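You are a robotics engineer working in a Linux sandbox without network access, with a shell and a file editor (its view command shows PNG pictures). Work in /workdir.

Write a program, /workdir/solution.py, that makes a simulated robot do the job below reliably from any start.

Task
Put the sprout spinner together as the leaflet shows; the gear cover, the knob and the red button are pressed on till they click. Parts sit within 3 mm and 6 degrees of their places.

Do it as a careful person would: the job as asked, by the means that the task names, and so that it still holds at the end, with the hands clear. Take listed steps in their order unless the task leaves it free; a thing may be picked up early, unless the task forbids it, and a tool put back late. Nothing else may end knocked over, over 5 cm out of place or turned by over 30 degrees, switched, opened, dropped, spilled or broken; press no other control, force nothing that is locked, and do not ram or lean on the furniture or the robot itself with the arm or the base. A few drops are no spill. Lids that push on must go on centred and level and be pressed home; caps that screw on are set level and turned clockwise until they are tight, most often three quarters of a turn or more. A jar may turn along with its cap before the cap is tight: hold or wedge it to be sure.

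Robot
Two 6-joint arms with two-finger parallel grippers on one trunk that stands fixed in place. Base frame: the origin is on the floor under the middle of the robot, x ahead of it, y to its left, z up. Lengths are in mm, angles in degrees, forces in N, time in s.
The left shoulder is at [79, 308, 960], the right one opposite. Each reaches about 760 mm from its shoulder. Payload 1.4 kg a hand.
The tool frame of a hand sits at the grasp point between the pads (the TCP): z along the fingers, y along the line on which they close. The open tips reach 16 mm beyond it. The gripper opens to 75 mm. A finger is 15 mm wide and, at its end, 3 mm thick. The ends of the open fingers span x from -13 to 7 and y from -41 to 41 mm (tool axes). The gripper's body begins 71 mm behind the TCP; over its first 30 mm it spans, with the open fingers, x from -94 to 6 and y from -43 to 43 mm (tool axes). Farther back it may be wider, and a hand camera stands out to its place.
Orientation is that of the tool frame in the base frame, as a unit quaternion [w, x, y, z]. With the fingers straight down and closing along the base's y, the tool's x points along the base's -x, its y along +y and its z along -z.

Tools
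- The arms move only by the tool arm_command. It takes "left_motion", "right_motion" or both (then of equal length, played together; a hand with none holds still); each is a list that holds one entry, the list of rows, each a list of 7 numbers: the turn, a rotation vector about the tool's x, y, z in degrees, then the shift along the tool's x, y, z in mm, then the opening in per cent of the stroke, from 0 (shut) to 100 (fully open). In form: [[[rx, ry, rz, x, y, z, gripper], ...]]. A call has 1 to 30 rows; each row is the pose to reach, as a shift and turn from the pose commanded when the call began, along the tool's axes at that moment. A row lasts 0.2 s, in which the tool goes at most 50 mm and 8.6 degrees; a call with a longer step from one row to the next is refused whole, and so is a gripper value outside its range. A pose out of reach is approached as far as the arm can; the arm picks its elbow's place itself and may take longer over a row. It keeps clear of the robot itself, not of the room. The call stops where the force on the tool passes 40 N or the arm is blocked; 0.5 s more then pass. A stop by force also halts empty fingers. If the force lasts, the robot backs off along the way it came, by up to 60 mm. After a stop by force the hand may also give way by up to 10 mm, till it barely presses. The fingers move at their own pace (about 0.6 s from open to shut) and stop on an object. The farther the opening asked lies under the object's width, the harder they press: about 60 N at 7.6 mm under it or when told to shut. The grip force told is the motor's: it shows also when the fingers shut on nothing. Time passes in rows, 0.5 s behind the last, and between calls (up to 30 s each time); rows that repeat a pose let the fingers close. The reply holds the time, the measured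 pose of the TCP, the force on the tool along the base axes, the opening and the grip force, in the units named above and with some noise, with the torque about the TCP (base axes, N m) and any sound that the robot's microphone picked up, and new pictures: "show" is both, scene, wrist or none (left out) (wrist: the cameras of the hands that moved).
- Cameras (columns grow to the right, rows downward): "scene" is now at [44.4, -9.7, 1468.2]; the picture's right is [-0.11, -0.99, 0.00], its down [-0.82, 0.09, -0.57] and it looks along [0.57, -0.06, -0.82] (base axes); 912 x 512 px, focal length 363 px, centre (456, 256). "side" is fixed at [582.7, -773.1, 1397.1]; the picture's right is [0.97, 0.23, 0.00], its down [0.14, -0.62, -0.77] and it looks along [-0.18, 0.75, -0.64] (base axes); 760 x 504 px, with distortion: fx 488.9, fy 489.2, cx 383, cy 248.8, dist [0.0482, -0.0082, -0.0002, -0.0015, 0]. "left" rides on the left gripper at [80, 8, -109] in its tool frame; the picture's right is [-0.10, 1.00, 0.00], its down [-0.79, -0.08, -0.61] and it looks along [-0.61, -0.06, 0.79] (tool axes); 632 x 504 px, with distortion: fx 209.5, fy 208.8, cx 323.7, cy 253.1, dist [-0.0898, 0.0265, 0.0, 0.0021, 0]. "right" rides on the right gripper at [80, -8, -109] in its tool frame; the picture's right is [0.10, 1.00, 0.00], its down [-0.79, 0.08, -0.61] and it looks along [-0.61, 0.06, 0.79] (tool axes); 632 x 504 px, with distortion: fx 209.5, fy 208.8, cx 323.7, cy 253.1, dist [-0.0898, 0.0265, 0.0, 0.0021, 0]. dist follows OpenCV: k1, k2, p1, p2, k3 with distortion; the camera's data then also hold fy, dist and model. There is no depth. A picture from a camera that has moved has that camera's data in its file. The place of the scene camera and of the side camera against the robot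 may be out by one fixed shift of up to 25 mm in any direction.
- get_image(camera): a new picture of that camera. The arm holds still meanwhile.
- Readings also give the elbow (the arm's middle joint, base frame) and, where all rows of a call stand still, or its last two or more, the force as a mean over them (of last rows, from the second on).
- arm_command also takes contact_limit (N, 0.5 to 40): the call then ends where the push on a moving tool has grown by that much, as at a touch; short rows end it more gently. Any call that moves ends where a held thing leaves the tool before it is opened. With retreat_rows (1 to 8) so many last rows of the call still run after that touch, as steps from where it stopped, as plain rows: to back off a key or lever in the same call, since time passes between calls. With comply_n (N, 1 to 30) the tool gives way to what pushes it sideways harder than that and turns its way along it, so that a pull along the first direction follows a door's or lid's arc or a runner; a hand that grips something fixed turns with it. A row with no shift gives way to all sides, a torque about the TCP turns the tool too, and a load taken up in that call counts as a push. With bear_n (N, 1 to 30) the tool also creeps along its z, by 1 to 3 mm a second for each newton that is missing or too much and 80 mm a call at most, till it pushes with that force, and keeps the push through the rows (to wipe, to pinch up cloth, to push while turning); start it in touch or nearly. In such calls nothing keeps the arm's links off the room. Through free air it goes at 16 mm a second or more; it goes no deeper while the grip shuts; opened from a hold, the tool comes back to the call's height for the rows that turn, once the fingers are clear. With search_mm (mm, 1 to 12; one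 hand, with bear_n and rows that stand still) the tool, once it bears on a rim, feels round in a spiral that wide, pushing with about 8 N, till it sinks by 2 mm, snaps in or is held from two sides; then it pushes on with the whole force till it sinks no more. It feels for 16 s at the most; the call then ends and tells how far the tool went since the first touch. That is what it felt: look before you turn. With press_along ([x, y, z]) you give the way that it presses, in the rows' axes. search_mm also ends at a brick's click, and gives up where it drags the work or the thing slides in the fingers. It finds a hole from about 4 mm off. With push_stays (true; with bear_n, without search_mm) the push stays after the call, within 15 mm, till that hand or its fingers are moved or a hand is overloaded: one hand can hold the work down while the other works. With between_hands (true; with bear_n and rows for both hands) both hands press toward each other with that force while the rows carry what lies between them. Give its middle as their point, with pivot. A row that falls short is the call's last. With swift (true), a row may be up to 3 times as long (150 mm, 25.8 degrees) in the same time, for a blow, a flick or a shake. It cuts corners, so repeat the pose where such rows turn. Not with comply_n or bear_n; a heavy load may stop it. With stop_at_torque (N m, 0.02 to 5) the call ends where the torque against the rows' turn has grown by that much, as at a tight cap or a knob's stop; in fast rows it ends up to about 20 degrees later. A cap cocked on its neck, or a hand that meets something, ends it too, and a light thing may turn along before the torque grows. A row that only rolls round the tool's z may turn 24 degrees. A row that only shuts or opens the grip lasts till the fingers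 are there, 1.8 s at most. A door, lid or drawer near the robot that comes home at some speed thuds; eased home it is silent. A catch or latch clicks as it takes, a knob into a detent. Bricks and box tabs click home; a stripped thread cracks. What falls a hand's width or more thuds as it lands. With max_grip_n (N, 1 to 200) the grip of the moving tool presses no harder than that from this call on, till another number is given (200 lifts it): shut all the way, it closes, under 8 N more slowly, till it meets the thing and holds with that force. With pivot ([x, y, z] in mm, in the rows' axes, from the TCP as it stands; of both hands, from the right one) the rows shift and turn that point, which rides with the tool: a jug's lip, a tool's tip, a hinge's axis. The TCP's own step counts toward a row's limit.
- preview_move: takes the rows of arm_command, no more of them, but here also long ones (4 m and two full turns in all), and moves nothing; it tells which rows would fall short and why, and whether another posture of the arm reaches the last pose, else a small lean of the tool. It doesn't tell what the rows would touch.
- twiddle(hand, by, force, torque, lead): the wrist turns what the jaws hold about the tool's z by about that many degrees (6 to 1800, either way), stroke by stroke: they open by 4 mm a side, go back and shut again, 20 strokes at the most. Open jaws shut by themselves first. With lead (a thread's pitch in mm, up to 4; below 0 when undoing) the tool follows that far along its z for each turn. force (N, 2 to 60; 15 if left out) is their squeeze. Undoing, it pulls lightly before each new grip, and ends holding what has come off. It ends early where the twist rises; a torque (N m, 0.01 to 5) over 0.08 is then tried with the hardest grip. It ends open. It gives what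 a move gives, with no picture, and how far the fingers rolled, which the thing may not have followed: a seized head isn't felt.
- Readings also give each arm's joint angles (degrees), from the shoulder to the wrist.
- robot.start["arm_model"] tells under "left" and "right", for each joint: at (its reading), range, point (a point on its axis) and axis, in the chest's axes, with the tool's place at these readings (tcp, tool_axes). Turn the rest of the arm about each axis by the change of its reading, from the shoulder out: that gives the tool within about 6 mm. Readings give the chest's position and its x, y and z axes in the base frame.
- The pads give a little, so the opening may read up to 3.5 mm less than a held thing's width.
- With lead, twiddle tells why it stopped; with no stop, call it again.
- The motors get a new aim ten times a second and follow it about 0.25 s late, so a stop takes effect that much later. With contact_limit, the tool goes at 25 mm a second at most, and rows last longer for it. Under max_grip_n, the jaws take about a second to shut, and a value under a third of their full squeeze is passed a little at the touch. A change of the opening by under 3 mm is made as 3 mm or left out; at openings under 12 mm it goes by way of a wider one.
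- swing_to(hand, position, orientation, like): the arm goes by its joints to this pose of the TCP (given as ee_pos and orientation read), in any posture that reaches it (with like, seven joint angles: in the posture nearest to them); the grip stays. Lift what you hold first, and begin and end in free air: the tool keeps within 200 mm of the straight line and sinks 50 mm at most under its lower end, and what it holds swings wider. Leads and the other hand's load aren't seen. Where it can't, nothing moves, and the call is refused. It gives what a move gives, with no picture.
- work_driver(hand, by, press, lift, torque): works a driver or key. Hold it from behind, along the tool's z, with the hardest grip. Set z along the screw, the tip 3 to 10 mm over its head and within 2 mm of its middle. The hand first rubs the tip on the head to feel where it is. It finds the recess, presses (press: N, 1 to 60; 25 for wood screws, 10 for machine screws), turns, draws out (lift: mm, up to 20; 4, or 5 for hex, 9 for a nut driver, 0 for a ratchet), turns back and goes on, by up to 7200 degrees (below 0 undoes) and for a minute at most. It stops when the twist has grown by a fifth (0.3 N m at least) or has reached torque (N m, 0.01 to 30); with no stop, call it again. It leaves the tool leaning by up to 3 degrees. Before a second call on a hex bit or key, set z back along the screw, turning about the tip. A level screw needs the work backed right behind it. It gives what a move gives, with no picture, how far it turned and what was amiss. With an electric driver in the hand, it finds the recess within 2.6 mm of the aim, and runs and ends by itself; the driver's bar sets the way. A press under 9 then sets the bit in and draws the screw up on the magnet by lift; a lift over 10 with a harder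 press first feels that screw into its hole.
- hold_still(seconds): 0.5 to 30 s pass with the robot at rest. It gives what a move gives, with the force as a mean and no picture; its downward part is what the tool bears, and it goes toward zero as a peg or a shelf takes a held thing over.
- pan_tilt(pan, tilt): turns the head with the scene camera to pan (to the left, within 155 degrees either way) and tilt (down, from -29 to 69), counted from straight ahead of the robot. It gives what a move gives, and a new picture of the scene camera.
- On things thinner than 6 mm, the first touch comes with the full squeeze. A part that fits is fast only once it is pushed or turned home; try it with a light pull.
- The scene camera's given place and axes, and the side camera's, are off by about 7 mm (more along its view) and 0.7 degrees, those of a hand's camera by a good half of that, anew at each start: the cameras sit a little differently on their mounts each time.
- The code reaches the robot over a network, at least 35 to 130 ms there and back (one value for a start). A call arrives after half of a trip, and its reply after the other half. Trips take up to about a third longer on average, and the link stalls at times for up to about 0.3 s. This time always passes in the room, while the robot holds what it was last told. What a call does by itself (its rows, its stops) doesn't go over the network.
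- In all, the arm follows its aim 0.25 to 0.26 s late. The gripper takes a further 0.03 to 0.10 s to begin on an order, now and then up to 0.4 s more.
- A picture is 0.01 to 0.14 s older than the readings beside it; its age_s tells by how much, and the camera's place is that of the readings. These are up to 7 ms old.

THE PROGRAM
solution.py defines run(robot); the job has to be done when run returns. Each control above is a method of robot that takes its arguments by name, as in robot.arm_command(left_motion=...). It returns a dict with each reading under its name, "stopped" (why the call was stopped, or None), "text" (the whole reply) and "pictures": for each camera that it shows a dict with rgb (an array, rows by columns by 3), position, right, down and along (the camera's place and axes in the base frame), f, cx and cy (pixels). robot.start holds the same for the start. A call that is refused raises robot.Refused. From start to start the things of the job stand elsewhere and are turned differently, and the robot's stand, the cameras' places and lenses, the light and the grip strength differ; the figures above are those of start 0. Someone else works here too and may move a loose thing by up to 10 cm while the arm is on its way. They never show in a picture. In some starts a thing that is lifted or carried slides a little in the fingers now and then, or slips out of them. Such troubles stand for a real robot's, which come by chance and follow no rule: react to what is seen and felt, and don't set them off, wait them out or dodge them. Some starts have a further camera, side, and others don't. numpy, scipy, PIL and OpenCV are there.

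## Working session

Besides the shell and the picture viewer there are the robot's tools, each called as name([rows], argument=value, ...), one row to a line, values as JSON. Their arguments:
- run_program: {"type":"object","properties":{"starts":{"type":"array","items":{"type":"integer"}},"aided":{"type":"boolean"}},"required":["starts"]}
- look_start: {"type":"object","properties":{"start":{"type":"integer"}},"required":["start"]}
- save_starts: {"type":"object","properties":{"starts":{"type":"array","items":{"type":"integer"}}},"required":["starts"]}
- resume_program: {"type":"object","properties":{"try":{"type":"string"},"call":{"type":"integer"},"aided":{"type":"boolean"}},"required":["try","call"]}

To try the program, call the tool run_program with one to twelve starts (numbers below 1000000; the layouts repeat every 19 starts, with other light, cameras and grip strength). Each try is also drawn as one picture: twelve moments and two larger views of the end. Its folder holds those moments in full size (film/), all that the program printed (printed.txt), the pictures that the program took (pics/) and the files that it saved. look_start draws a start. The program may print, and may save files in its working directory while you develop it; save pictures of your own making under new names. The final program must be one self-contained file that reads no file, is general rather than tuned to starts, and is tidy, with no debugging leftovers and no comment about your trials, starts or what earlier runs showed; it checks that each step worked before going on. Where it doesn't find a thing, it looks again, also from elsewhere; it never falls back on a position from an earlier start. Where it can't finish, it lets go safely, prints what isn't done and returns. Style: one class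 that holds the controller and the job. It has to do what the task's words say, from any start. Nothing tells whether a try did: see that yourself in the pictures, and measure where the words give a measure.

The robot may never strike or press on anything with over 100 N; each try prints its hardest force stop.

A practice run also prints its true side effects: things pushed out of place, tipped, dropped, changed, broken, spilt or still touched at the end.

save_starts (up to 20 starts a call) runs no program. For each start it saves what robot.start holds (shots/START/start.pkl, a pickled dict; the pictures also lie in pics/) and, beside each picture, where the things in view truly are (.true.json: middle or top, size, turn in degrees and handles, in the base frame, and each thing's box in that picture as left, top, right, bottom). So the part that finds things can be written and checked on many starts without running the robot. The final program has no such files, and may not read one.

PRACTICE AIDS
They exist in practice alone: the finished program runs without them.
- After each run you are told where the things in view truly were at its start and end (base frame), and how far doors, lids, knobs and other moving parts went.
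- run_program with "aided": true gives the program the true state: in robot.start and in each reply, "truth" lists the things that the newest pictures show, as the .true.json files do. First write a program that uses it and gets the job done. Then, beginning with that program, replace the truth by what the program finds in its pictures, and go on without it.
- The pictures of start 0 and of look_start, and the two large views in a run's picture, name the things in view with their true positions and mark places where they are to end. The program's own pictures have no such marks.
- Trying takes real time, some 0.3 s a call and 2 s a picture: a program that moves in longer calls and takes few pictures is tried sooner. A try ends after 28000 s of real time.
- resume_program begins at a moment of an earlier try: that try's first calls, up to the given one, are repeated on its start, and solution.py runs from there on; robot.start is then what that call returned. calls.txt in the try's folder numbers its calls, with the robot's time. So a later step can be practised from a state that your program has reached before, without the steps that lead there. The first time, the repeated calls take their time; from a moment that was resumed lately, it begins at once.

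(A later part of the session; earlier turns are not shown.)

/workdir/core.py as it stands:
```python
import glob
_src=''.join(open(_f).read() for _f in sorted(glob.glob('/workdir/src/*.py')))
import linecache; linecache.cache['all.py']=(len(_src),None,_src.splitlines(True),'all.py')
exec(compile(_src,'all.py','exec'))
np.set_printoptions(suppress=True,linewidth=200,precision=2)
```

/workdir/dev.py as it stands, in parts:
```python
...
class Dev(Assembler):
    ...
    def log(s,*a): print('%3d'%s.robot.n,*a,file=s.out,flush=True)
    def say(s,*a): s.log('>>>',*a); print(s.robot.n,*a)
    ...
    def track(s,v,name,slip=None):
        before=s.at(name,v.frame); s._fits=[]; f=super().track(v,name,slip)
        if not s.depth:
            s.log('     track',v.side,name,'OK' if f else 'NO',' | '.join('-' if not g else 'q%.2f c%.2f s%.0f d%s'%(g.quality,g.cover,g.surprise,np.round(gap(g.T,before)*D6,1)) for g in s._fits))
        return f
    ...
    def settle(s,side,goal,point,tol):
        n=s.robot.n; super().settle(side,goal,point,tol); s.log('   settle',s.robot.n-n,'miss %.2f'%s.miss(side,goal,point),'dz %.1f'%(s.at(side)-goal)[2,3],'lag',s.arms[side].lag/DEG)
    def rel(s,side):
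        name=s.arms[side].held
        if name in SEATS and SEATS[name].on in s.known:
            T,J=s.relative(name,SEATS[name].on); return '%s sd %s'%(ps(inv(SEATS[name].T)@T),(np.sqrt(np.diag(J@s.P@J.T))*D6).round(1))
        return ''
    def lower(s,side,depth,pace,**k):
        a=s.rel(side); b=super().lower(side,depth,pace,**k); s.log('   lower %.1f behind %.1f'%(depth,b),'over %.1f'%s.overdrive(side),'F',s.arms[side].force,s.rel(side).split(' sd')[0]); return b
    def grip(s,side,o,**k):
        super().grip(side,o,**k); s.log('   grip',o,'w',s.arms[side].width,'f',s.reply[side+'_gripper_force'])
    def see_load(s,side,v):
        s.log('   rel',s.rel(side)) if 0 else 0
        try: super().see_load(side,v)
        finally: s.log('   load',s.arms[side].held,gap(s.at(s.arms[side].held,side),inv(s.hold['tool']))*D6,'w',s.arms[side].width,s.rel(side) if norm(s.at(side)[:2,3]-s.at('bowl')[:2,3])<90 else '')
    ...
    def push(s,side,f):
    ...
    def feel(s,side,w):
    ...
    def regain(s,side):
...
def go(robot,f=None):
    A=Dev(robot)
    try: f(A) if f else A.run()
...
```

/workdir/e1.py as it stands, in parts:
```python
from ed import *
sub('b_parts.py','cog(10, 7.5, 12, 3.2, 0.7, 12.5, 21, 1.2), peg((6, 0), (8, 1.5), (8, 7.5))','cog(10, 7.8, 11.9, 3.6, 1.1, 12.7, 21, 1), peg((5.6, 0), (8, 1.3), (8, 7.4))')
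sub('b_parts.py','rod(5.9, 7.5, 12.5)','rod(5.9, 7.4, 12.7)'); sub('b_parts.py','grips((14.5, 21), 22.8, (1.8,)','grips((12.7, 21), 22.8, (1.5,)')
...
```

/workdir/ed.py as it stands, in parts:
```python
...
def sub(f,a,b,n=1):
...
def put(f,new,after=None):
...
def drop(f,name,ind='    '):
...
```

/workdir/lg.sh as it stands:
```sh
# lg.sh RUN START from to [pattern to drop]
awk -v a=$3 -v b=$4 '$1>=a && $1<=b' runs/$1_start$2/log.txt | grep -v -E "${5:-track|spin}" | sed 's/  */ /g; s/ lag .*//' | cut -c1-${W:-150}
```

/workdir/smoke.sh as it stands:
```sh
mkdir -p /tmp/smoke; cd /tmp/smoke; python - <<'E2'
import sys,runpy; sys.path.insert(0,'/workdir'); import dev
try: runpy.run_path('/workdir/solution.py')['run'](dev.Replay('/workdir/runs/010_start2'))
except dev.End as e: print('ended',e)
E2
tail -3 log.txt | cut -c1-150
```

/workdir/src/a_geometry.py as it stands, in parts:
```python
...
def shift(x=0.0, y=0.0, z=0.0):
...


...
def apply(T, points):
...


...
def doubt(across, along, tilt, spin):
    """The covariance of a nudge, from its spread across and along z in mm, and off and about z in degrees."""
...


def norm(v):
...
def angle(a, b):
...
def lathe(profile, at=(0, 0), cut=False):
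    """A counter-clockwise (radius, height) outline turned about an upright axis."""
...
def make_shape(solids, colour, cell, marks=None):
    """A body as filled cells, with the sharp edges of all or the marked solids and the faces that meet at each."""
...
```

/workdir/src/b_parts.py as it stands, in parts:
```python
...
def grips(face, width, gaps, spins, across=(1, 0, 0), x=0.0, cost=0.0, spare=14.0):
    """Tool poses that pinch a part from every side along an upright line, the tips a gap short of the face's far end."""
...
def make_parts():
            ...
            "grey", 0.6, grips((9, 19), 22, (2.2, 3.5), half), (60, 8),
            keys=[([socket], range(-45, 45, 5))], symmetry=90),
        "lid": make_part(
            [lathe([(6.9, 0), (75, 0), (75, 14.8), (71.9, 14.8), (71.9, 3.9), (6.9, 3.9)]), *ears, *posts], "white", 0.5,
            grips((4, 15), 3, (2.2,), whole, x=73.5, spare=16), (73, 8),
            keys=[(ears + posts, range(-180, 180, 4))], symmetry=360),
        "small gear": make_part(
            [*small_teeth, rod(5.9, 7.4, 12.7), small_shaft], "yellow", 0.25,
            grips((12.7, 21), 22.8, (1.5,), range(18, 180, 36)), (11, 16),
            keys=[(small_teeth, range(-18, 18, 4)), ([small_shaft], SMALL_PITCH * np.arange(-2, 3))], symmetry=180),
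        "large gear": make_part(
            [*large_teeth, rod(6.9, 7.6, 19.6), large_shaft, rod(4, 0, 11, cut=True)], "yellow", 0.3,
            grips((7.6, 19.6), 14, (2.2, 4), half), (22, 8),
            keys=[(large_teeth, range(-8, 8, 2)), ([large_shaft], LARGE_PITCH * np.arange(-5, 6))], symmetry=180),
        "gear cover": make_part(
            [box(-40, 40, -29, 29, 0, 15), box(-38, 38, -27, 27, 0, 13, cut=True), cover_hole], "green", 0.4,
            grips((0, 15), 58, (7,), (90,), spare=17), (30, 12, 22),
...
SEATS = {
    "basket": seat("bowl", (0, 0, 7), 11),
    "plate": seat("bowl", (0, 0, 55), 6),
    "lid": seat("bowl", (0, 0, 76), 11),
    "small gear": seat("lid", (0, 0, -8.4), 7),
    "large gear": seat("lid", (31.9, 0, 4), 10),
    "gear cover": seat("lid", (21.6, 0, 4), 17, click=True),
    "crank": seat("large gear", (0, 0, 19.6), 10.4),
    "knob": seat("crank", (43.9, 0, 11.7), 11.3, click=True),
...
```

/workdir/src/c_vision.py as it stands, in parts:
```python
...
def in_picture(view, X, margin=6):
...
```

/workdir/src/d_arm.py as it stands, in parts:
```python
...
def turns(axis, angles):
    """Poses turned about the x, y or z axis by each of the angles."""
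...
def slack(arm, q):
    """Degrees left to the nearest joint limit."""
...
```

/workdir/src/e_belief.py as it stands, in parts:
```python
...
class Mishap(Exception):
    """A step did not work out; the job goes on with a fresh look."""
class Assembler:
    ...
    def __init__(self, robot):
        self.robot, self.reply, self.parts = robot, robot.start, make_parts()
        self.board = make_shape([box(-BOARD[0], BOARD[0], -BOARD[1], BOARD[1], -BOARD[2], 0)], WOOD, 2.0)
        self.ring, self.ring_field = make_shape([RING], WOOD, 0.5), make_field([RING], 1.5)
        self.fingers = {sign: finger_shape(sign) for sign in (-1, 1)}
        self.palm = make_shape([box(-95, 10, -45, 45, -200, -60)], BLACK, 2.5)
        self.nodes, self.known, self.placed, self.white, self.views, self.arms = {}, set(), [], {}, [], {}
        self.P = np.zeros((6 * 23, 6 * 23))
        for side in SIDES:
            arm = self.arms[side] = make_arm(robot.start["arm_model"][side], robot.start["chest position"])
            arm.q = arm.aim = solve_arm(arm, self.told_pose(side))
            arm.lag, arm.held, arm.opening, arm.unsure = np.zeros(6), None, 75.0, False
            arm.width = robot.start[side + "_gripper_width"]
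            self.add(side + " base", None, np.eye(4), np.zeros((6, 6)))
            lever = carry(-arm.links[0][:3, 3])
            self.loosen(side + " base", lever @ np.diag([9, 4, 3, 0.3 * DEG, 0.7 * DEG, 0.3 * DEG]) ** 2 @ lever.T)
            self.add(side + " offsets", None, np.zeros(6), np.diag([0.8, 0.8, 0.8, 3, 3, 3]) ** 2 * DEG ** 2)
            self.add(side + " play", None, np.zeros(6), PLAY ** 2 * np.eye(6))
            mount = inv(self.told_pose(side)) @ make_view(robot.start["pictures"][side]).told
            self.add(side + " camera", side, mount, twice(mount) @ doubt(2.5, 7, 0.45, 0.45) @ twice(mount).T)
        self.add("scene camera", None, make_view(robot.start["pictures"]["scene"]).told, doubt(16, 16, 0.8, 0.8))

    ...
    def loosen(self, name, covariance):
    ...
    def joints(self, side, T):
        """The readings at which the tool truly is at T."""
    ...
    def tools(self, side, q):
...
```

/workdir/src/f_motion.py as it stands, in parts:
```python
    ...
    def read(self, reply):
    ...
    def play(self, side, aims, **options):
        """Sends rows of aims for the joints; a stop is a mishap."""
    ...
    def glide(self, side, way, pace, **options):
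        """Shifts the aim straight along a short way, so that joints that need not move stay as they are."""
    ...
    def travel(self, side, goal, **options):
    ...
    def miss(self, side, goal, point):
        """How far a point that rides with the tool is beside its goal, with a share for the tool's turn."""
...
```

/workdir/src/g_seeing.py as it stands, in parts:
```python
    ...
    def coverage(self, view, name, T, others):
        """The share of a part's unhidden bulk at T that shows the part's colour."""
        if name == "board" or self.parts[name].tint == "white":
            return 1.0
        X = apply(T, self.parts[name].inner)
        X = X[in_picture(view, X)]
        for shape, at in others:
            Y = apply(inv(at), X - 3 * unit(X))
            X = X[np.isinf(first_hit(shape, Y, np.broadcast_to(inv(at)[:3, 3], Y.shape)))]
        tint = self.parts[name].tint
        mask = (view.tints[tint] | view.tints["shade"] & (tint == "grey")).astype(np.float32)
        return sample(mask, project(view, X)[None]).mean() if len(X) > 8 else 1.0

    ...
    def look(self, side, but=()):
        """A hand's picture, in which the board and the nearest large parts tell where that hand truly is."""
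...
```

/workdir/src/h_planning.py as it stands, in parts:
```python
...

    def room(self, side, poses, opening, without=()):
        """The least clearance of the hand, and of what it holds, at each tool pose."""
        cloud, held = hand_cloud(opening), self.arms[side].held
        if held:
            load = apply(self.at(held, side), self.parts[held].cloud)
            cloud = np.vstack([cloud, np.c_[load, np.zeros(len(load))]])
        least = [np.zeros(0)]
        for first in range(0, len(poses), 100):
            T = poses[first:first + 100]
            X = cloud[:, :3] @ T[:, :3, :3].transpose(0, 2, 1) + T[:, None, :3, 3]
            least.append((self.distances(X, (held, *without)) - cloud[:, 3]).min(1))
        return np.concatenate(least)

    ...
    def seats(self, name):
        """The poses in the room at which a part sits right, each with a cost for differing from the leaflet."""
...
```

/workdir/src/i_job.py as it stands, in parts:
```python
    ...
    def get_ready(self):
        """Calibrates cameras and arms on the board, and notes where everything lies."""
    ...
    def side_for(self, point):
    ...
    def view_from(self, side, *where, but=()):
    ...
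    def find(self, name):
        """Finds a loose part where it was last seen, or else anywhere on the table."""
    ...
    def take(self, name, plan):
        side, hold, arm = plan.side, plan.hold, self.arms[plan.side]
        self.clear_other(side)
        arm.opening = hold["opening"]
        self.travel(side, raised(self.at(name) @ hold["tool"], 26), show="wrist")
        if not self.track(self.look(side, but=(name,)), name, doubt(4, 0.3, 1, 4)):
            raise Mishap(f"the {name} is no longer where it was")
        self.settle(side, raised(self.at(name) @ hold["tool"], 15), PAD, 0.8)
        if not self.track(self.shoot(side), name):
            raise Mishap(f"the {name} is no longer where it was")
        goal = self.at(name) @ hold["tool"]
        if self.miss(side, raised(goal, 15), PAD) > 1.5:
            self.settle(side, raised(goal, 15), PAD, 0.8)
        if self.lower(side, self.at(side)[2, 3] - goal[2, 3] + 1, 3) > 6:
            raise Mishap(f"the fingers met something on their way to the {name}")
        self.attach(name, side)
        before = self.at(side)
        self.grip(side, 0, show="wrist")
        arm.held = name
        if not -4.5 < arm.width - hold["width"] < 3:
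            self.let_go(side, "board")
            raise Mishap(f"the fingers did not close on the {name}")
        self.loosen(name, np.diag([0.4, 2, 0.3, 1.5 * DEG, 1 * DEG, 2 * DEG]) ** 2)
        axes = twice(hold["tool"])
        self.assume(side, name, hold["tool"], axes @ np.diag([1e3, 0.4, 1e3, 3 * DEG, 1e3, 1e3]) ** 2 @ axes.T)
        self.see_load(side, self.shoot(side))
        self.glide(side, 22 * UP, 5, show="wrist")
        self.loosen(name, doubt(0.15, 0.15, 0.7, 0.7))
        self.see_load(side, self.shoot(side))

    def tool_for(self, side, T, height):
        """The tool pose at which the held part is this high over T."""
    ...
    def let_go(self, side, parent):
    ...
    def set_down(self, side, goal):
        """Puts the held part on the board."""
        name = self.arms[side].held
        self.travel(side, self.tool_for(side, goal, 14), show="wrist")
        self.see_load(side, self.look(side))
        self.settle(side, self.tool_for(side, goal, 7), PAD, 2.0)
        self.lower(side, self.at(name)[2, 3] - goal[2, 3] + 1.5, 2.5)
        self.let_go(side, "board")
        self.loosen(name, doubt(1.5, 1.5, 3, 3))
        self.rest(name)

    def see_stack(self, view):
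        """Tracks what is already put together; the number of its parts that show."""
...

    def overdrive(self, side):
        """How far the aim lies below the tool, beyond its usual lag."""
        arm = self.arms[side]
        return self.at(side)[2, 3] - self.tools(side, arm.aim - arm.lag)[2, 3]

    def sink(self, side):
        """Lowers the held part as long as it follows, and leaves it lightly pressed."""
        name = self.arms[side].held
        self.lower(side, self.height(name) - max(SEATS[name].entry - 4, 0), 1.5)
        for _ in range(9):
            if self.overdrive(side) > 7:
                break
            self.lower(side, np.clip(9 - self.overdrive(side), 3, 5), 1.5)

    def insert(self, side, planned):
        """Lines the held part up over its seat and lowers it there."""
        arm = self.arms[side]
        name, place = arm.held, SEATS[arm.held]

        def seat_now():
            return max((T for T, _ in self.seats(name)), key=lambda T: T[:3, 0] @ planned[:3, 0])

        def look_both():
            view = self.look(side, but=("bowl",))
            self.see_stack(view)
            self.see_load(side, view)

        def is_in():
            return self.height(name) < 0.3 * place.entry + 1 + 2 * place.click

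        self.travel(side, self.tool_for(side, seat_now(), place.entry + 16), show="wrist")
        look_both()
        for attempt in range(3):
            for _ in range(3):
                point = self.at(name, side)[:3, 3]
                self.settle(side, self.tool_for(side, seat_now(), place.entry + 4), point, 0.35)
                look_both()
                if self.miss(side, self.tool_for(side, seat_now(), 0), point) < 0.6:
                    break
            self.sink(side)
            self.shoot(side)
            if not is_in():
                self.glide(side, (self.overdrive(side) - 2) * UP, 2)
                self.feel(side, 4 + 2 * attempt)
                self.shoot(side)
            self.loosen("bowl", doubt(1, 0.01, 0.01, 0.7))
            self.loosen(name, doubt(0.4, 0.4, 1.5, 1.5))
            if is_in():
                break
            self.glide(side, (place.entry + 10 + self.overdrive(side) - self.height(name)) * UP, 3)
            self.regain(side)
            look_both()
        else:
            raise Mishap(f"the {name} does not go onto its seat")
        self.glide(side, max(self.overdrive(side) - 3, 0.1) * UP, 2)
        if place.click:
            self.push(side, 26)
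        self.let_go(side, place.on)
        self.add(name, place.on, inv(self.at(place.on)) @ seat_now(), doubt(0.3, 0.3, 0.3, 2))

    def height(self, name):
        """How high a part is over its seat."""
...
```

View /workdir/v/a.png

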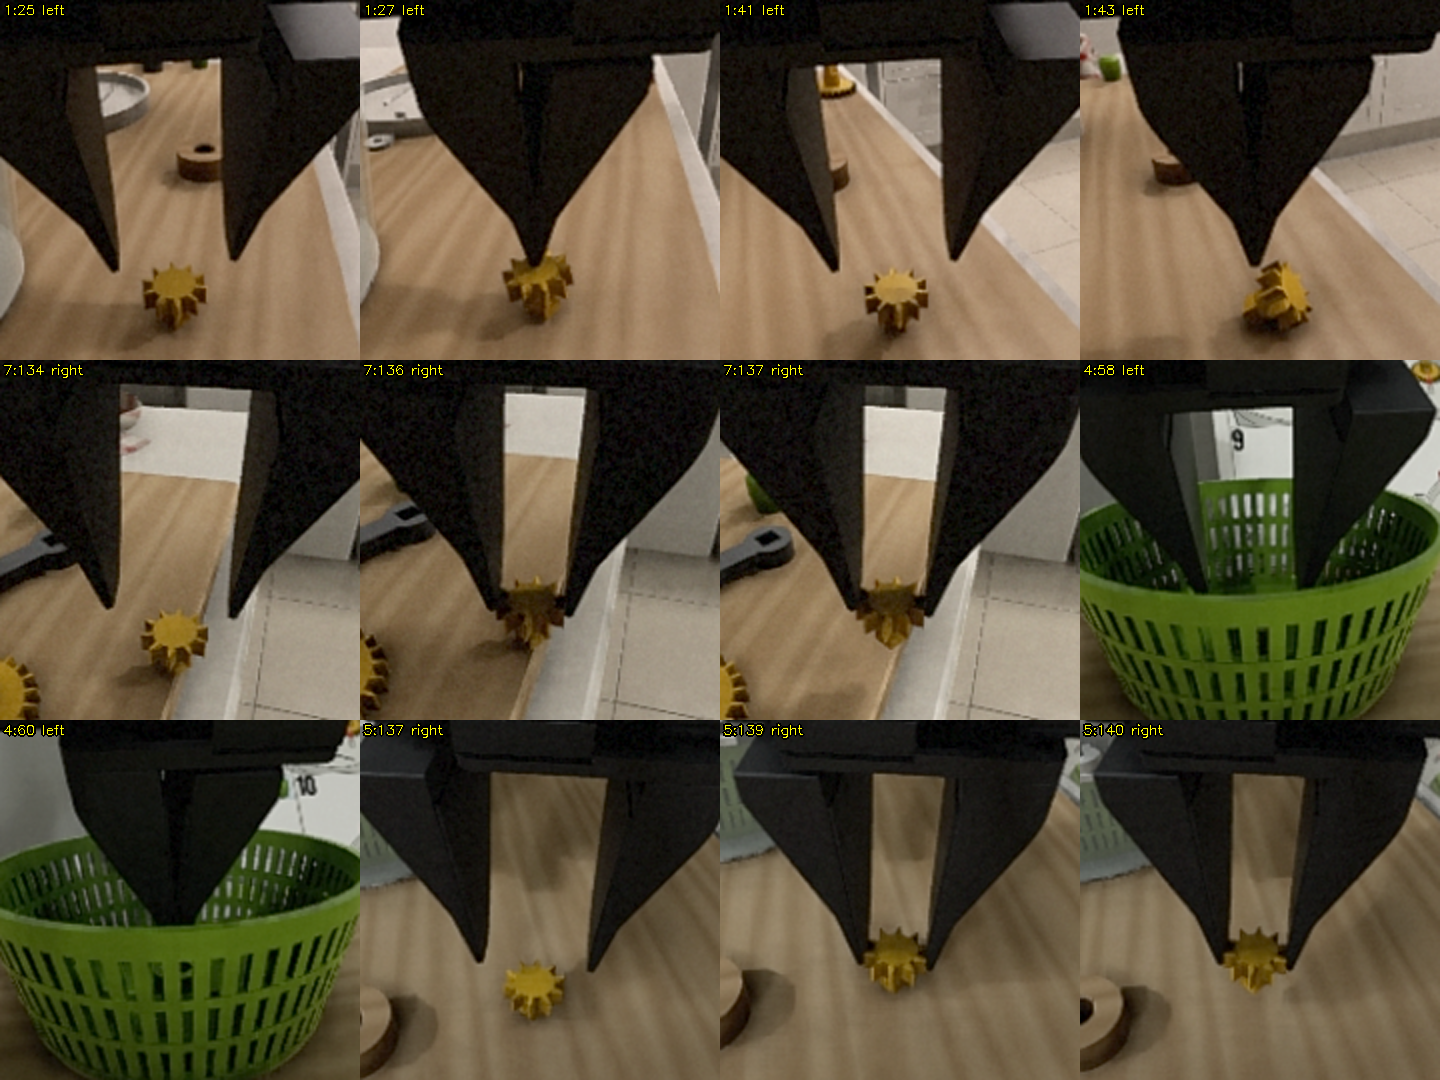

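```bash
cd /workdir && python - <<'E'
from ed import *
f='b_parts.py'
put(f,'''
def seat(on, at, entry, twist=0, click=False):
    """Where a part belongs on another, how far above that it first meets it, and how far it may have to be twisted."""
    return Record(on=on, T=shift(*at), entry=entry, twist=twist, click=click)
''')
sub(f,'(0, 0, -8.4), 7)','(0, 0, -8.4), 7, twist=24)')
sub(f,'(31.9, 0, 4), 10)','(31.9, 0, 4), 10, twist=10)')
sub(f,'(0, 0, 19.6), 10.4)','(0, 0, 19.6), 10.4, twist=14)')
sub(f,'grips((12.7, 21), 22.8, (1.5,), range(18, 180, 36))','grips((12.7, 21), 22.8, (0.9,), range(18, 180, 36))')
f='f_motion.py'
put(f,'''
    def overdrive(self, side):
        """How far the aim lies below the tool, beyond its usual lag."""
        arm = self.arms[side]
        return self.at(side)[2, 3] - self.tools(side, arm.aim - arm.lag)[2, 3]
''',after='settle')
put(f,'''
    def descend(self, side, depth, pace):
        """Goes straight down by depth, or till something holds the tool up; gives what is left of the way."""
        level = self.at(side)[2, 3] - depth
        for _ in range(6):
            self.glide(side, -(depth + 0.8) * UP, pace)
            depth, pace = self.at(side)[2, 3] - level, 1.5
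            if depth < 0.3 or self.overdrive(side) > 7:
                break
        return depth
''',after='overdrive')
put(f,'''
    def twist(self, side, degrees):
        """Turns the held part to and fro about the upright through it, as far as there is room."""
        arm = self.arms[side]
        start, axis = self.tools(side, arm.aim - arm.lag), self.at(arm.held)[:3, 3]
        spins = degrees * np.sin(np.linspace(0, 2 * np.pi, 12 + int(0.75 * degrees)))
        turned = shift(*axis) @ turns(2, spins * DEG) @ shift(*-axis)
        q = self.joints(side, turned @ start)
        room = self.room(side, turned @ self.at(side), arm.width, load=False)
        bad = spins[(slack(arm, q) < 0) | (room < min(room[0] - 0.5, 1))]
        q = q[(spins < bad[bad > 0].min(initial=99)) & (spins > bad[bad < 0].max(initial=-99))]
        self.play(side, np.vstack([q, q[-1]]) + arm.lag)
''',after='descend')
f='h_planning.py'
sub(f,'def room(self, side, poses, opening, without=()):','def room(self, side, poses, opening, without=(), load=True):')
sub(f,'''        if held:
            load = apply(self.at(held, side), self.parts[held].cloud)
            cloud = np.vstack([cloud, np.c_[load, np.zeros(len(load))]])''','''        if held and load:
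            points = apply(self.at(held, side), self.parts[held].cloud)
            cloud = np.vstack([cloud, np.c_[points, np.zeros(len(points))]])''')
f='i_job.py'
drop(f,'lower'); drop(f,'overdrive')
sub(f,'''        if self.lower(side, self.at(side)[2, 3] - goal[2, 3] + 1, 3) > 6:''','''        if self.descend(side, self.at(side)[2, 3] - goal[2, 3], 3) > 3:''')
sub(f,'''self.lower(side, self.at(name)[2, 3] - goal[2, 3] + 1.5, 2.5)''','''self.descend(side, self.at(name)[2, 3] - goal[2, 3] + 0.5, 2.5)''')
put(f,'''
    def sink(self, side):
        """Lowers the held part as long as it follows, and leaves it lightly pressed."""
        for _ in range(9):
            if self.overdrive(side) > 7:
                break
            self.glide(side, -np.clip(9 - self.overdrive(side), 3, 5) * UP, 1.5)
''')
put(f,'''
    def insert(self, side, planned):
        """Lines the held part up over its seat and lowers it there."""
        arm = self.arms[side]
        name, place = arm.held, SEATS[arm.held]

        def seat_now():
            return max((T for T, _ in self.seats(name)), key=lambda T: T[:3, 0] @ planned[:3, 0])

        def look_both():
            view = self.look(side, but=("bowl",))
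            self.see_stack(view)
            self.see_load(side, view)

        def is_in():
            self.loosen("bowl", doubt(0.5, 0.01, 0.01, 0.4))
            self.loosen(name, doubt(0.2, 0.2, 1, 1))
            look_both()
            return self.height(name) < 2 + 2.5 * place.click and angle(self.at(name)[:3, 2], UP) < 3 + 60 / self.parts[name].radius

        self.travel(side, self.tool_for(side, seat_now(), place.entry + 16), show="wrist")
        look_both()
        for attempt in range(3):
            for _ in range(3):
                point = self.at(name, side)[:3, 3]
                self.settle(side, self.tool_for(side, seat_now(), place.entry + 4), point, 0.35)
                look_both()
                if self.miss(side, self.tool_for(side, seat_now(), 0), point) < 0.6:
                    break
            self.glide(side, -(self.height(name) - max(place.entry - 4, 0)) * UP, 1.5)
            self.sink(side)
            if place.twist and self.height(name) > 1:
                self.twist(side, place.twist * (1 + min(attempt, 1)))
                self.sink(side)
            if is_in():
                break
            self.push(side, 6)
            self.sink(side)
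            if is_in():
                break
            if attempt:
                self.glide(side, (self.overdrive(side) - 2) * UP, 2)
                self.feel(side, 2 + 2 * attempt)
                if is_in():
                    break
            self.glide(side, (place.entry + 10 + self.overdrive(side) - self.height(name)) * UP, 3)
            if arm.unsure:
                self.regain(side)
            look_both()
        else:
            raise Mishap(f"the {name} does not go onto its seat")
        for force in (10, 16, 22, 28) if place.click else ():
            if "click" in self.push(side, force)[0]:
                break
        self.glide(side, max(self.overdrive(side) - 3, 0.1) * UP, 2)
        self.let_go(side, place.on)
        self.add(name, place.on, inv(self.at(place.on)) @ seat_now(), doubt(0.3, 0.3, 0.3, 2))
''')
f='g_seeing.py'
sub(f,'''        X = apply(T, self.parts[name].inner)''','''        X = apply(T, self.parts[name].inner)''')
E
grep -n "inner" src/*.py; python - <<'E'
import re
s=open('/workdir/dev.py').read()
a=s.index("    def lower(s,side"); b=s.index("    def grip(s,side")
s=s[:a]+'''    def glide(s,side,way,pace,**k):
        z=s.at(side)[2,3]; super().glide(side,way,pace,**k); s.log('   glide %.1f went %.1f'%(way[2],s.at(side)[2,3]-z),'over %.1f'%s.overdrive(side),'F',s.arms[side].force,s.rel(side).split(' sd')[0] if norm(s.at(side)[:2,3]-s.at('bowl')[:2,3])<90 else '')
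    def twist(s,side,d):
        super().twist(side,d); s.log('   twist',d,'over %.1f'%s.overdrive(side),s.rel(side).split(' sd')[0])
    def descend(s,side,d,p):
        r=super().descend(side,d,p); s.log('   descend left %.1f'%r); return r
'''+s[b:]
open('/workdir/dev.py','w').write(s)
E
W=150 bash lg.sh 014 10 30 50 'spin|board' | tail -22
```

```text
src/a_geometry.py:1:"""Puts the sprout spinner together in the order of its leaflet."""
src/b_parts.py:36:                  inner=shape.low + cell * filled[np.random.RandomState(0).randint(len(filled), size=200)],
src/e_belief.py:16:    """Keeps track of arms, cameras and parts in one Kalman filter, and builds the spinner with it."""
src/g_seeing.py:54:        X = apply(T, self.parts[name].inner)
 37 lower 18.1 behind 1.7 over 1.7 F [0.7 1.1 0.4] 
 38 grip 0 w 16.4 f 56.8
 38 track left basket OK q0.25 c0.98 s5 d[-0.2 1.5 -0.5 -0.6 0. -0.5] | q0.23 c0.96 s76 d[-3.5 1.1 5.3 -2.8 -2.1 -2. ]
 38 load basket [ 0.67 -0.46 -0.91 0.74 -0.52 -0.28] w 16.4 
 39 track left basket OK q0.29 c0.96 s1 d[-0.1 0.3 -0.6 -0.5 0. 0.2] | q0.27 c0.97 s5 d[ 0.3 0.5 -1.4 0.6 0.3 0.3]
 39 load basket [ 0.68 -0.55 -1.14 0.63 -0.93 -0.12] w 16.4 
 39 INSERT basket
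 41 track left gear cover OK q0.45 c0.97 s1 d[ 1.4 -0.7 1.7 -0.2 0. -0.1]
 41 track left lid OK q0.65 c1.00 s0 d[ 0.4 -0.1 -0.2 0. -0. -0.1]
 41 track left bowl OK q0.45 c1.00 s2 d[-0.1 -0.1 -0.7 -0.2 0. 0.1]
 41 track left basket OK q0.25 c0.87 s2 d[ 0.1 0.2 -0.6 -0.2 0.2 0.2] | q0.27 c0.88 s37 d[ 1.4 0.1 0.9 -0.3 0.4 0.7]
 41 load basket [ 0.72 -0.48 -1.26 0.51 -1.05 -0.07] w 16.4 (0.4 0.4 28.1 y150.0 t0.6) sd [0.3 0.4 0.4 0.3 0.3 2.5]
 43 settle 2 miss 0.31 dz -0.1
 44 track left gear cover OK q0.42 c0.98 s0 d[ 0.8 -0.2 0.9 -0.3 -0. -0.2]
 44 track left lid OK q0.59 c1.00 s2 d[-0.1 0.7 -0.5 -0.1 -0.2 0. ]
 44 track left bowl OK q0.39 c1.00 s4 d[ 0.1 -0.2 -0.7 -0.2 -0.1 0. ]
 44 track left basket NO q0.22 c0.52 s0 d[ 0. 0.1 -0.3 -0. 0. 0. ] | q0.18 c0.45 s57 d[-1.1 -0.8 -1.2 -1. 0.3 0.5]
 44 load basket [ 0.73 -0.49 -1.27 0.5 -1.04 -0.07] w 16.4 (-0.3 0.6 15.1 y149.9 t0.3) sd [0.3 0.4 0.3 0.3 0.2 2.5]
 44 >>> the basket is not in the hand as it should be
 44 >>> not done: the basket
 45 grip 28.4 w 28.4 f 0.1
 47 END {'gear cover': '(460.3 204.4 758.5 y85.9 t0.0)', 'small gear': '(440.2 -101.5 758.7 y0.4 t0.0)', 'large gear': '(477.2 -251.3 758.7 y0.4 t0.0)
```

```bash
cd /workdir && python - <<'E'
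from ed import *
sub('g_seeing.py','''        X = X[in_picture(view, X)]
        for shape, at in others:''','''        X = X[in_picture(view, X)]
        for shape, at in others + [(self.glass, self.at(bowl, view.frame)) for bowl in self.known & {"bowl"}]:''')
sub('e_belief.py','''        self.fingers = ''','''        self.glass = make_shape([lathe([(0, 0), (64, 0), (75, 76), (0, 76)])], WHITE, 2.0)
        self.fingers = ''')
E
cat > solution.py <<'E'
import sys,os; sys.path.insert(0,'/workdir')
import dev
from dev import *
def closeups(A):
    A.get_ready()
    for name in ('large gear','crank','knob','button','gear cover'):
        try:
            A.find(name); p=A.parts[name]; pt=apply(A.at(name),p.centre); side=A.side_for(pt)
            for swing,slant in ((0,15),(-50,62),(50,66),(0,45)):
                A.track(A.view_from(side,pt,p.radius*.8,swing,slant,but=(name,)),name)
        except Mishap as m: A.say(m)
def run(robot):
    dev.go(robot,closeups if os.getcwd().split('start')[-1] in ('19','21','27') else None)
E
bash smoke.sh
```

```text
ended 36 arm_command
 32      track right gear cover NO -
 32      track right basket OK q0.44 c0.95 s6 d[-1.1  0.9 -3.8  0.1 -0.  -0.2]
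 32      track right bowl OK q0.51 c1.00 s2 d[-0.3 -0.2 -0.8 -0.1  0.1 -0. ] | q0.50 c1.00 s5 d[-0.3 -0.2 -0.9  0.2  0.6 -0.2]
```

run_program(starts=[19,21,27,5,7,10,4,14])

```text
start 19: the program ran to its end; ended at 224 s after 46 calls; force stops 0; side effects: none; picture: runs/015_start19/film.png
truly, at the start (base frame, mm): spinner bowl middle [589.0, -30.0, 799.0], turned 6.0 degrees; spinner basket middle [644.0, 160.0, 783.0], turned -90.0 degrees; drive plate middle [564.0, 300.0, 765.0], turned -90.0 degrees; spinner lid middle [620.0, -340.0, 763.0], turned 81.0 degrees; small gear middle [445.0, -163.0, 766.0], turned 157.0 degrees; large gear middle [479.0, -242.0, 771.0], turned -70.0 degrees; spinner crank middle [451.0, -334.0, 767.0], turned 52.0 degrees; gear cover middle [451.0, 188.0, 763.0], turned 103.0 degrees; crank knob middle [471.0, -428.0, 769.0], turned -27.0 degrees; brake button middle [470.0, 308.0, 763.0], turned -70.0 degrees; door lever middle [289.0, 622.0, 1021.0], turned to -0.0 degrees (shut 0.0, open 40.0); door middle [0.0, 622.0, 999.0], turned to 0.0 degrees (shut 0.0, open 100.0); spinner board middle [574.0, -30.0, 755.0], turned -90.0 degrees
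truly, at the end (base frame, mm): spinner bowl middle [589.0, -30.0, 799.0], turned 6.0 degrees; spinner basket middle [644.0, 160.0, 783.0], turned -90.0 degrees; drive plate middle [564.0, 300.0, 765.0], turned -90.0 degrees; spinner lid middle [620.0, -340.0, 763.0], turned 81.0 degrees; small gear middle [445.0, -163.0, 766.0], turned 157.0 degrees; large gear middle [479.0, -242.0, 771.0], turned -70.0 degrees; spinner crank middle [451.0, -334.0, 767.0], turned 52.0 degrees; gear cover middle [451.0, 188.0, 763.0], turned 103.0 degrees; crank knob middle [471.0, -428.0, 769.0], turned -27.0 degrees; brake button middle [470.0, 308.0, 763.0], turned -70.0 degrees; spinner board middle [574.0, -30.0, 755.0], turned -90.0 degrees; sprouter leaflet middle [621.0, 69.0, 529.0], turned -90.0 degrees; spinner leaflet middle [848.0, -37.0, 873.0], turned -89.0 degrees
truly, parts that move: door lever turns from 0 (shut) to 40 (open) degrees: -0 at the start, -0 to -0 on the way, -0 at the end; door turns from 0 (shut) to 100 (open) degrees: 0 at the start, 0 to 0 on the way, 0 at the end
placed 0 calls 46

start 21: the program ran to its end; ended at 240 s after 49 calls; force stops 0; side effects: none; picture: runs/015_start21/film.png
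truly, at the start (base frame, mm): spinner bowl middle [524.0, -30.0, 799.0], turned -90.0 degrees; spinner basket middle [544.0, 160.0, 783.0], turned -90.0 degrees; drive plate middle [525.0, 348.0, 765.0], turned -128.0 degrees; spinner lid middle [529.0, -265.0, 763.0], turned -90.0 degrees; small gear middle [358.0, 123.0, 766.0], turned -57.0 degrees; large gear middle [403.0, -244.0, 771.0], turned -14.0 degrees; spinner crank middle [354.0, -347.0, 767.0], turned 171.0 degrees; gear cover middle [388.0, -27.0, 763.0], turned 9.0 degrees; crank knob middle [480.0, -407.0, 769.0], turned 13.0 degrees; brake button middle [390.0, 300.0, 763.0], turned -23.0 degrees; spinner board middle [474.0, -30.0, 755.0], turned -90.0 degrees
truly, at the end (base frame, mm): spinner bowl middle [524.0, -30.0, 799.0], turned -90.0 degrees; spinner basket middle [544.0, 160.0, 783.0], turned -90.0 degrees; drive plate middle [525.0, 348.0, 765.0], turned -128.0 degrees; spinner lid middle [529.0, -265.0, 763.0], turned -90.0 degrees; small gear middle [358.0, 123.0, 766.0], turned -57.0 degrees; large gear middle [403.0, -244.0, 771.0], turned -14.0 degrees; spinner crank middle [354.0, -347.0, 767.0], turned 171.0 degrees; gear cover middle [388.0, -27.0, 763.0], turned 9.0 degrees; crank knob middle [480.0, -407.0, 769.0], turned 13.0 degrees; brake button middle [390.0, 300.0, 763.0], turned -23.0 degrees; spinner board middle [474.0, -30.0, 755.0], turned -90.0 degrees; door lever middle [189.0, 622.0, 1021.0], turned to -0.0 degrees (shut 0.0, open 40.0); spinner leaflet middle [744.0, -51.0, 873.0], turned -91.0 degrees
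truly, parts that move: door lever turns from 0 (shut) to 40 (open) degrees: -0 at the start, -0 to -0 on the way, -0 at the end
placed 0 calls 49

start 27: the program ran to its end; ended at 195 s after 43 calls; force stops 0; side effects: none; picture: runs/015_start27/film.png
truly, at the start (base frame, mm): spinner bowl middle [624.0, 20.0, 799.0], turned -90.0 degrees; spinner basket middle [644.0, 210.0, 783.0], turned -90.0 degrees; drive plate middle [517.0, 399.0, 765.0], turned -132.0 degrees; spinner lid middle [627.0, -236.0, 763.0], turned 179.0 degrees; small gear middle [478.0, -51.0, 766.0], turned -109.0 degrees; large gear middle [446.0, -389.0, 767.0], turned 111.0 degrees; spinner crank middle [489.0, -271.0, 767.0], turned -90.0 degrees; gear cover middle [483.0, 120.0, 763.0], turned 110.0 degrees; crank knob middle [564.0, -342.0, 769.0], turned -113.0 degrees; brake button middle [678.0, 335.0, 763.0], turned -136.0 degrees; door lever middle [289.0, 672.0, 1021.0], turned to -0.0 degrees (shut 0.0, open 40.0); door middle [0.0, 672.0, 999.0], turned to 0.0 degrees (shut 0.0, open 100.0); spinner board middle [574.0, 20.0, 755.0], turned -90.0 degrees
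truly, at the end (base frame, mm): spinner bowl middle [624.0, 20.0, 799.0], turned -90.0 degrees; spinner basket middle [644.0, 210.0, 783.0], turned -90.0 degrees; drive plate middle [517.0, 399.0, 765.0], turned -132.0 degrees; spinner lid middle [627.0, -236.0, 763.0], turned 179.0 degrees; small gear middle [478.0, -51.0, 766.0], turned -109.0 degrees; large gear middle [446.0, -389.0, 767.0], turned 111.0 degrees; spinner crank middle [489.0, -271.0, 767.0], turned -90.0 degrees; gear cover middle [483.0, 120.0, 763.0], turned 110.0 degrees; crank knob middle [630.0, -336.0, 769.0], turned -117.0 degrees; brake button middle [678.0, 335.0, 763.0], turned -136.0 degrees; spinner board middle [574.0, 20.0, 755.0], turned -90.0 degrees; spinner leaflet middle [839.0, 20.0, 873.0], turned -90.0 degrees; sprouter leaflet middle [621.0, 119.0, 529.0], turned -90.0 degrees; checked napkin middle [620.0, -492.0, 761.0], its own corners [[627.0, -447.0, 741.0], [517.0, -470.0, 742.0], [645.0, -500.0, 780.0], [709.0, -546.0, 741.0]], 27% lying open
truly, parts that move: door lever turns from 0 (shut) to 40 (open) degrees: -0 at the start, -0 to -0 on the way, -0 at the end; door turns from 0 (shut) to 100 (open) degrees: 0 at the start, 0 to 0 on the way, 0 at the end
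34 a place is out of sight
37 a place is out of sight
placed 0 calls 43

start 5: the program ran to its end; ended at 936 s after 363 calls; force stops 0; side effects: none; picture: runs/015_start5/film.png
truly, at the start (base frame, mm): spinner bowl middle [571.0, -46.0, 799.0], turned -90.0 degrees; spinner basket middle [590.0, 144.0, 783.0], turned -90.0 degrees; drive plate middle [524.0, 312.0, 765.0], turned -89.0 degrees; spinner lid middle [594.0, -311.0, 763.0], turned 90.0 degrees; small gear middle [514.0, -176.0, 766.0], turned 34.0 degrees; large gear middle [463.0, -265.0, 771.0], turned 47.0 degrees; spinner crank middle [403.0, -354.0, 767.0], turned -152.0 degrees; gear cover middle [399.0, -9.0, 763.0], turned -30.0 degrees; crank knob middle [470.0, -395.0, 769.0], turned 132.0 degrees; brake button middle [400.0, 262.0, 763.0], turned 45.0 degrees; spinner board middle [521.0, -46.0, 755.0], turned -90.0 degrees; checked napkin middle [570.0, -542.0, 761.0], its own corners [[577.0, -497.0, 741.0], [467.0, -520.0, 742.0], [595.0, -550.0, 780.0], [659.0, -596.0, 741.0]], 27% lying open
truly, at the end (base frame, mm): spinner bowl middle [438.0, -14.0, 799.0], turned -89.0 degrees; spinner basket middle [438.0, -14.0, 790.0], turned 156.0 degrees; drive plate middle [439.0, -13.0, 820.0], turned -89.0 degrees; spinner lid middle [439.0, -13.0, 839.0], turned -89.0 degrees; small gear middle [439.0, -13.0, 833.0], turned -89.0 degrees; large gear middle [440.0, -46.0, 851.0], turned 92.0 degrees; spinner crank middle [433.0, -30.0, 865.0], turned 44.0 degrees; gear cover middle [439.0, -35.0, 844.0], turned -88.0 degrees; crank knob middle [470.0, -395.0, 769.0], turned 132.0 degrees; brake button middle [400.0, 262.0, 763.0], turned 45.0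 degrees; door lever middle [239.0, 622.0, 1021.0], turned to -0.0 degrees (shut 0.0, open 40.0); checked napkin middle [570.0, -542.0, 761.0], its own corners [[577.0, -497.0, 741.0], [467.0, -520.0, 742.0], [595.0, -550.0, 780.0], [659.0, -596.0, 741.0]], 27% lying open
truly, parts that move: door lever turns from 0 (shut) to 40 (open) degrees: -0 at the start, -0 to -0 on the way, -0 at the end
360 the crank does not go onto its seat
360 not done: the crank
placed 6 calls 363

start 7: the program ran to its end; ended at 753 s after 265 calls; force stops 0; side effects: none; picture: runs/015_start7/film.png
truly, at the start (base frame, mm): spinner bowl middle [574.0, 20.0, 799.0], turned -90.0 degrees; spinner basket middle [570.0, 208.0, 783.0], turned -6.0 degrees; drive plate middle [478.0, 383.0, 765.0], turned 23.0 degrees; spinner lid middle [579.0, -215.0, 763.0], turned -90.0 degrees; small gear middle [376.0, -219.0, 766.0], turned 60.0 degrees; large gear middle [439.0, -180.0, 771.0], turned -90.0 degrees; spinner crank middle [464.0, -256.0, 767.0], turned 60.0 degrees; gear cover middle [414.0, 8.0, 763.0], turned 12.0 degrees; crank knob middle [479.0, -319.0, 769.0], turned 94.0 degrees; brake button middle [604.0, 385.0, 763.0], turned 179.0 degrees; door lever middle [239.0, 672.0, 1021.0], turned to -0.0 degrees (shut 0.0, open 40.0); door middle [-50.0, 672.0, 999.0], turned to 0.0 degrees (shut 0.0, open 100.0); checked napkin middle [570.0, -492.0, 761.0], its own corners [[577.0, -447.0, 741.0], [467.0, -470.0, 742.0], [595.0, -500.0, 780.0], [659.0, -546.0, 741.0]], 27% lying open
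truly, at the end (base frame, mm): spinner bowl middle [443.0, -12.0, 799.0], turned -90.0 degrees; spinner basket middle [443.0, -12.0, 790.0], turned 165.0 degrees; drive plate middle [444.0, -12.0, 820.0], turned -28.0 degrees; spinner lid middle [443.0, -11.0, 839.0], turned -90.0 degrees; small gear middle [444.0, -12.0, 833.0], turned -118.0 degrees; large gear middle [443.0, -43.0, 851.0], turned -162.0 degrees; spinner crank middle [464.0, -256.0, 767.0], turned 60.0 degrees; gear cover middle [443.0, -32.0, 849.0], turned -91.0 degrees; crank knob middle [479.0, -319.0, 769.0], turned 94.0 degrees; brake button middle [604.0, 385.0, 763.0], turned 179.0 degrees; door lever middle [239.0, 672.0, 1021.0], turned to -0.0 degrees (shut 0.0, open 40.0); checked napkin middle [570.0, -492.0, 761.0], its own corners [[577.0, -447.0, 741.0], [467.0, -470.0, 742.0], [595.0, -500.0, 780.0], [659.0, -546.0, 741.0]], 27% lying open
truly, parts that move: door lever turns from 0 (shut) to 40 (open) degrees: -0 at the start, -0 to -0 on the way, -0 at the end; door turns from 0 (shut) to 100 (open) degrees: 0 at the start, 0 to 0 on the way, 0 at the end
129 the lid is no longer where it was
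264 the gear cover does not sit right
264 not done: the gear cover
placed 5 calls 265

start 10: the program ran to its end; ended at 485 s after 175 calls; force stops 0; side effects: none; picture: runs/015_start10/film.png
truly, at the start (base frame, mm): spinner bowl middle [572.0, 27.0, 799.0], turned -80.0 degrees; spinner basket middle [644.0, 210.0, 783.0], turned -90.0 degrees; drive plate middle [475.0, 343.0, 765.0], turned 13.0 degrees; spinner lid middle [629.0, -215.0, 763.0], turned -90.0 degrees; small gear middle [447.0, -100.0, 766.0], turned -14.0 degrees; large gear middle [486.0, -250.0, 771.0], turned -60.0 degrees; spinner crank middle [556.0, -356.0, 767.0], turned -9.0 degrees; gear cover middle [470.0, 206.0, 763.0], turned 85.0 degrees; crank knob middle [464.0, -371.0, 769.0], turned -2.0 degrees; brake button middle [660.0, 387.0, 763.0], turned 44.0 degrees; door lever middle [289.0, 672.0, 1021.0], turned to -0.0 degrees (shut 0.0, open 40.0); door middle [0.0, 672.0, 999.0], turned to 0.0 degrees (shut 0.0, open 100.0); checked napkin middle [620.0, -492.0, 761.0], its own corners [[627.0, -447.0, 741.0], [517.0, -470.0, 742.0], [645.0, -500.0, 780.0], [709.0, -546.0, 741.0]], 27% lying open
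truly, at the end (base frame, mm): spinner bowl middle [494.0, 5.0, 799.0], turned -90.0 degrees; spinner basket middle [495.0, 4.0, 790.0], turned -61.0 degrees; drive plate middle [494.0, 4.0, 820.0], turned -179.0 degrees; spinner lid middle [494.0, 5.0, 839.0], turned -90.0 degrees; small gear middle [494.0, 4.0, 833.0], turned -86.0 degrees; large gear middle [486.0, -250.0, 771.0], turned -60.0 degrees; spinner crank middle [556.0, -356.0, 767.0], turned -9.0 degrees; gear cover middle [470.0, 206.0, 763.0], turned 85.0 degrees; crank knob middle [464.0, -371.0, 769.0], turned -2.0 degrees; brake button middle [660.0, 387.0, 763.0], turned 44.0 degrees; door lever middle [289.0, 672.0, 1021.0], turned to -0.0 degrees (shut 0.0, open 40.0); checked napkin middle [620.0, -492.0, 761.0], its own corners [[627.0, -447.0, 741.0], [517.0, -470.0, 742.0], [645.0, -500.0, 780.0], [709.0, -546.0, 741.0]], 27% lying open
truly, parts that move: door lever turns from 0 (shut) to 40 (open) degrees: -0 at the start, -0 to -0 on the way, -0 at the end; door turns from 0 (shut) to 100 (open) degrees: 0 at the start, 0 to 0 on the way, 0 at the end
174 the small gear does not sit right
174 not done: the small gear
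placed 3 calls 175

start 4: the program ran to its end; ended at 412 s after 83 calls; force stops 0; side effects: none; picture: runs/015_start4/film.png
truly, at the start (base frame, mm): spinner bowl middle [598.0, -35.0, 799.0], turned -24.0 degrees; spinner basket middle [651.0, 200.0, 783.0], turned -82.0 degrees; drive plate middle [562.0, 367.0, 765.0], turned 3.0 degrees; spinner lid middle [629.0, -265.0, 763.0], turned -90.0 degrees; small gear middle [449.0, 38.0, 766.0], turned 133.0 degrees; large gear middle [454.0, -276.0, 771.0], turned -62.0 degrees; spinner crank middle [444.0, -429.0, 767.0], turned 175.0 degrees; gear cover middle [497.0, 137.0, 763.0], turned -164.0 degrees; crank knob middle [555.0, -396.0, 769.0], turned 20.0 degrees; brake button middle [498.0, 261.0, 763.0], turned 8.0 degrees; door lever middle [289.0, 622.0, 1021.0], turned to -0.0 degrees (shut 0.0, open 40.0); door middle [0.0, 622.0, 999.0], turned to 0.0 degrees (shut 0.0, open 100.0); spinner board middle [574.0, -30.0, 755.0], turned -90.0 degrees
truly, at the end (base frame, mm): spinner bowl middle [598.0, -35.0, 799.0], turned -24.0 degrees; spinner basket middle [651.0, 200.0, 783.0], turned -82.0 degrees; drive plate middle [562.0, 367.0, 765.0], turned 3.0 degrees; spinner lid middle [629.0, -265.0, 763.0], turned -90.0 degrees; small gear middle [488.0, -9.0, 766.0], turned -66.0 degrees; large gear middle [454.0, -276.0, 771.0], turned -62.0 degrees; spinner crank middle [444.0, -429.0, 767.0], turned 175.0 degrees; gear cover middle [497.0, 137.0, 763.0], turned -164.0 degrees; crank knob middle [555.0, -396.0, 769.0], turned 20.0 degrees; brake button middle [498.0, 261.0, 763.0], turned 8.0 degrees; door lever middle [289.0, 622.0, 1021.0], turned to -0.0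 degrees (shut 0.0, open 40.0)
truly, parts that move: door lever turns from 0 (shut) to 40 (open) degrees: -0 at the start, -0 to -0 on the way, -0 at the end; door turns from 0 (shut) to 100 (open) degrees: 0 at the start, 0 to 0 on the way, 0 at the end
20 no way to take the small gear
28 no way to take the small gear
35 no way to take the small gear
41 no way to take the small gear
48 no way to take the small gear
55 no way to take the small gear
62 no way to take the small gear
69 no way to take the small gear
72 no way to take the basket
74 no way to take the basket
76 no way to take the basket
78 no way to take the basket
80 no way to take the basket
82 no way to take the basket
82 not done: the basket
placed 0 calls 83

start 14: the program ran to its end; ended at 686 s after 246 calls; force stops 0; side effects: none; picture: runs/015_start14/film.png
truly, at the start (base frame, mm): spinner bowl middle [521.0, 64.0, 799.0], turned -90.0 degrees; spinner basket middle [542.0, 254.0, 783.0], turned -90.0 degrees; drive plate middle [394.0, 424.0, 765.0], turned -7.0 degrees; spinner lid middle [525.0, -171.0, 763.0], turned -90.0 degrees; small gear middle [333.0, -186.0, 766.0], turned 136.0 degrees; large gear middle [512.0, -322.0, 771.0], turned 87.0 degrees; spinner crank middle [417.0, -214.0, 767.0], turned -96.0 degrees; gear cover middle [378.0, 221.0, 763.0], turned -50.0 degrees; crank knob middle [425.0, -291.0, 769.0], turned 3.0 degrees; brake button middle [557.0, 344.0, 763.0], turned -47.0 degrees; spinner board middle [471.0, 64.0, 755.0], turned -90.0 degrees; checked napkin middle [520.0, -442.0, 761.0], its own corners [[527.0, -397.0, 741.0], [417.0, -420.0, 742.0], [545.0, -450.0, 780.0], [609.0, -496.0, 741.0]], 27% lying open
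truly, at the end (base frame, mm): spinner bowl middle [439.0, 11.0, 799.0], turned -89.0 degrees; spinner basket middle [438.0, 10.0, 790.0], turned 116.0 degrees; drive plate middle [439.0, 10.0, 820.0], turned 0.0 degrees; spinner lid middle [439.0, 10.0, 839.0], turned -89.0 degrees; small gear middle [438.0, 10.0, 833.0], turned 97.0 degrees; large gear middle [439.0, -22.0, 851.0], turned 90.0 degrees; spinner crank middle [417.0, -214.0, 767.0], turned -96.0 degrees; gear cover middle [439.0, -11.0, 849.0], turned -89.0 degrees; crank knob middle [425.0, -291.0, 769.0], turned 3.0 degrees; brake button middle [557.0, 344.0, 763.0], turned -47.0 degrees; checked napkin middle [520.0, -442.0, 761.0], its own corners [[527.0, -397.0, 741.0], [417.0, -420.0, 742.0], [545.0, -450.0, 780.0], [609.0, -496.0, 741.0]], 27% lying open
truly, parts that move: door lever turns from 0 (shut) to 40 (open) degrees: -0 at the start, -0 to -0 on the way, -0 at the end
245 the gear cover does not sit right
245 not done: the gear cover
placed 5 calls 246
```

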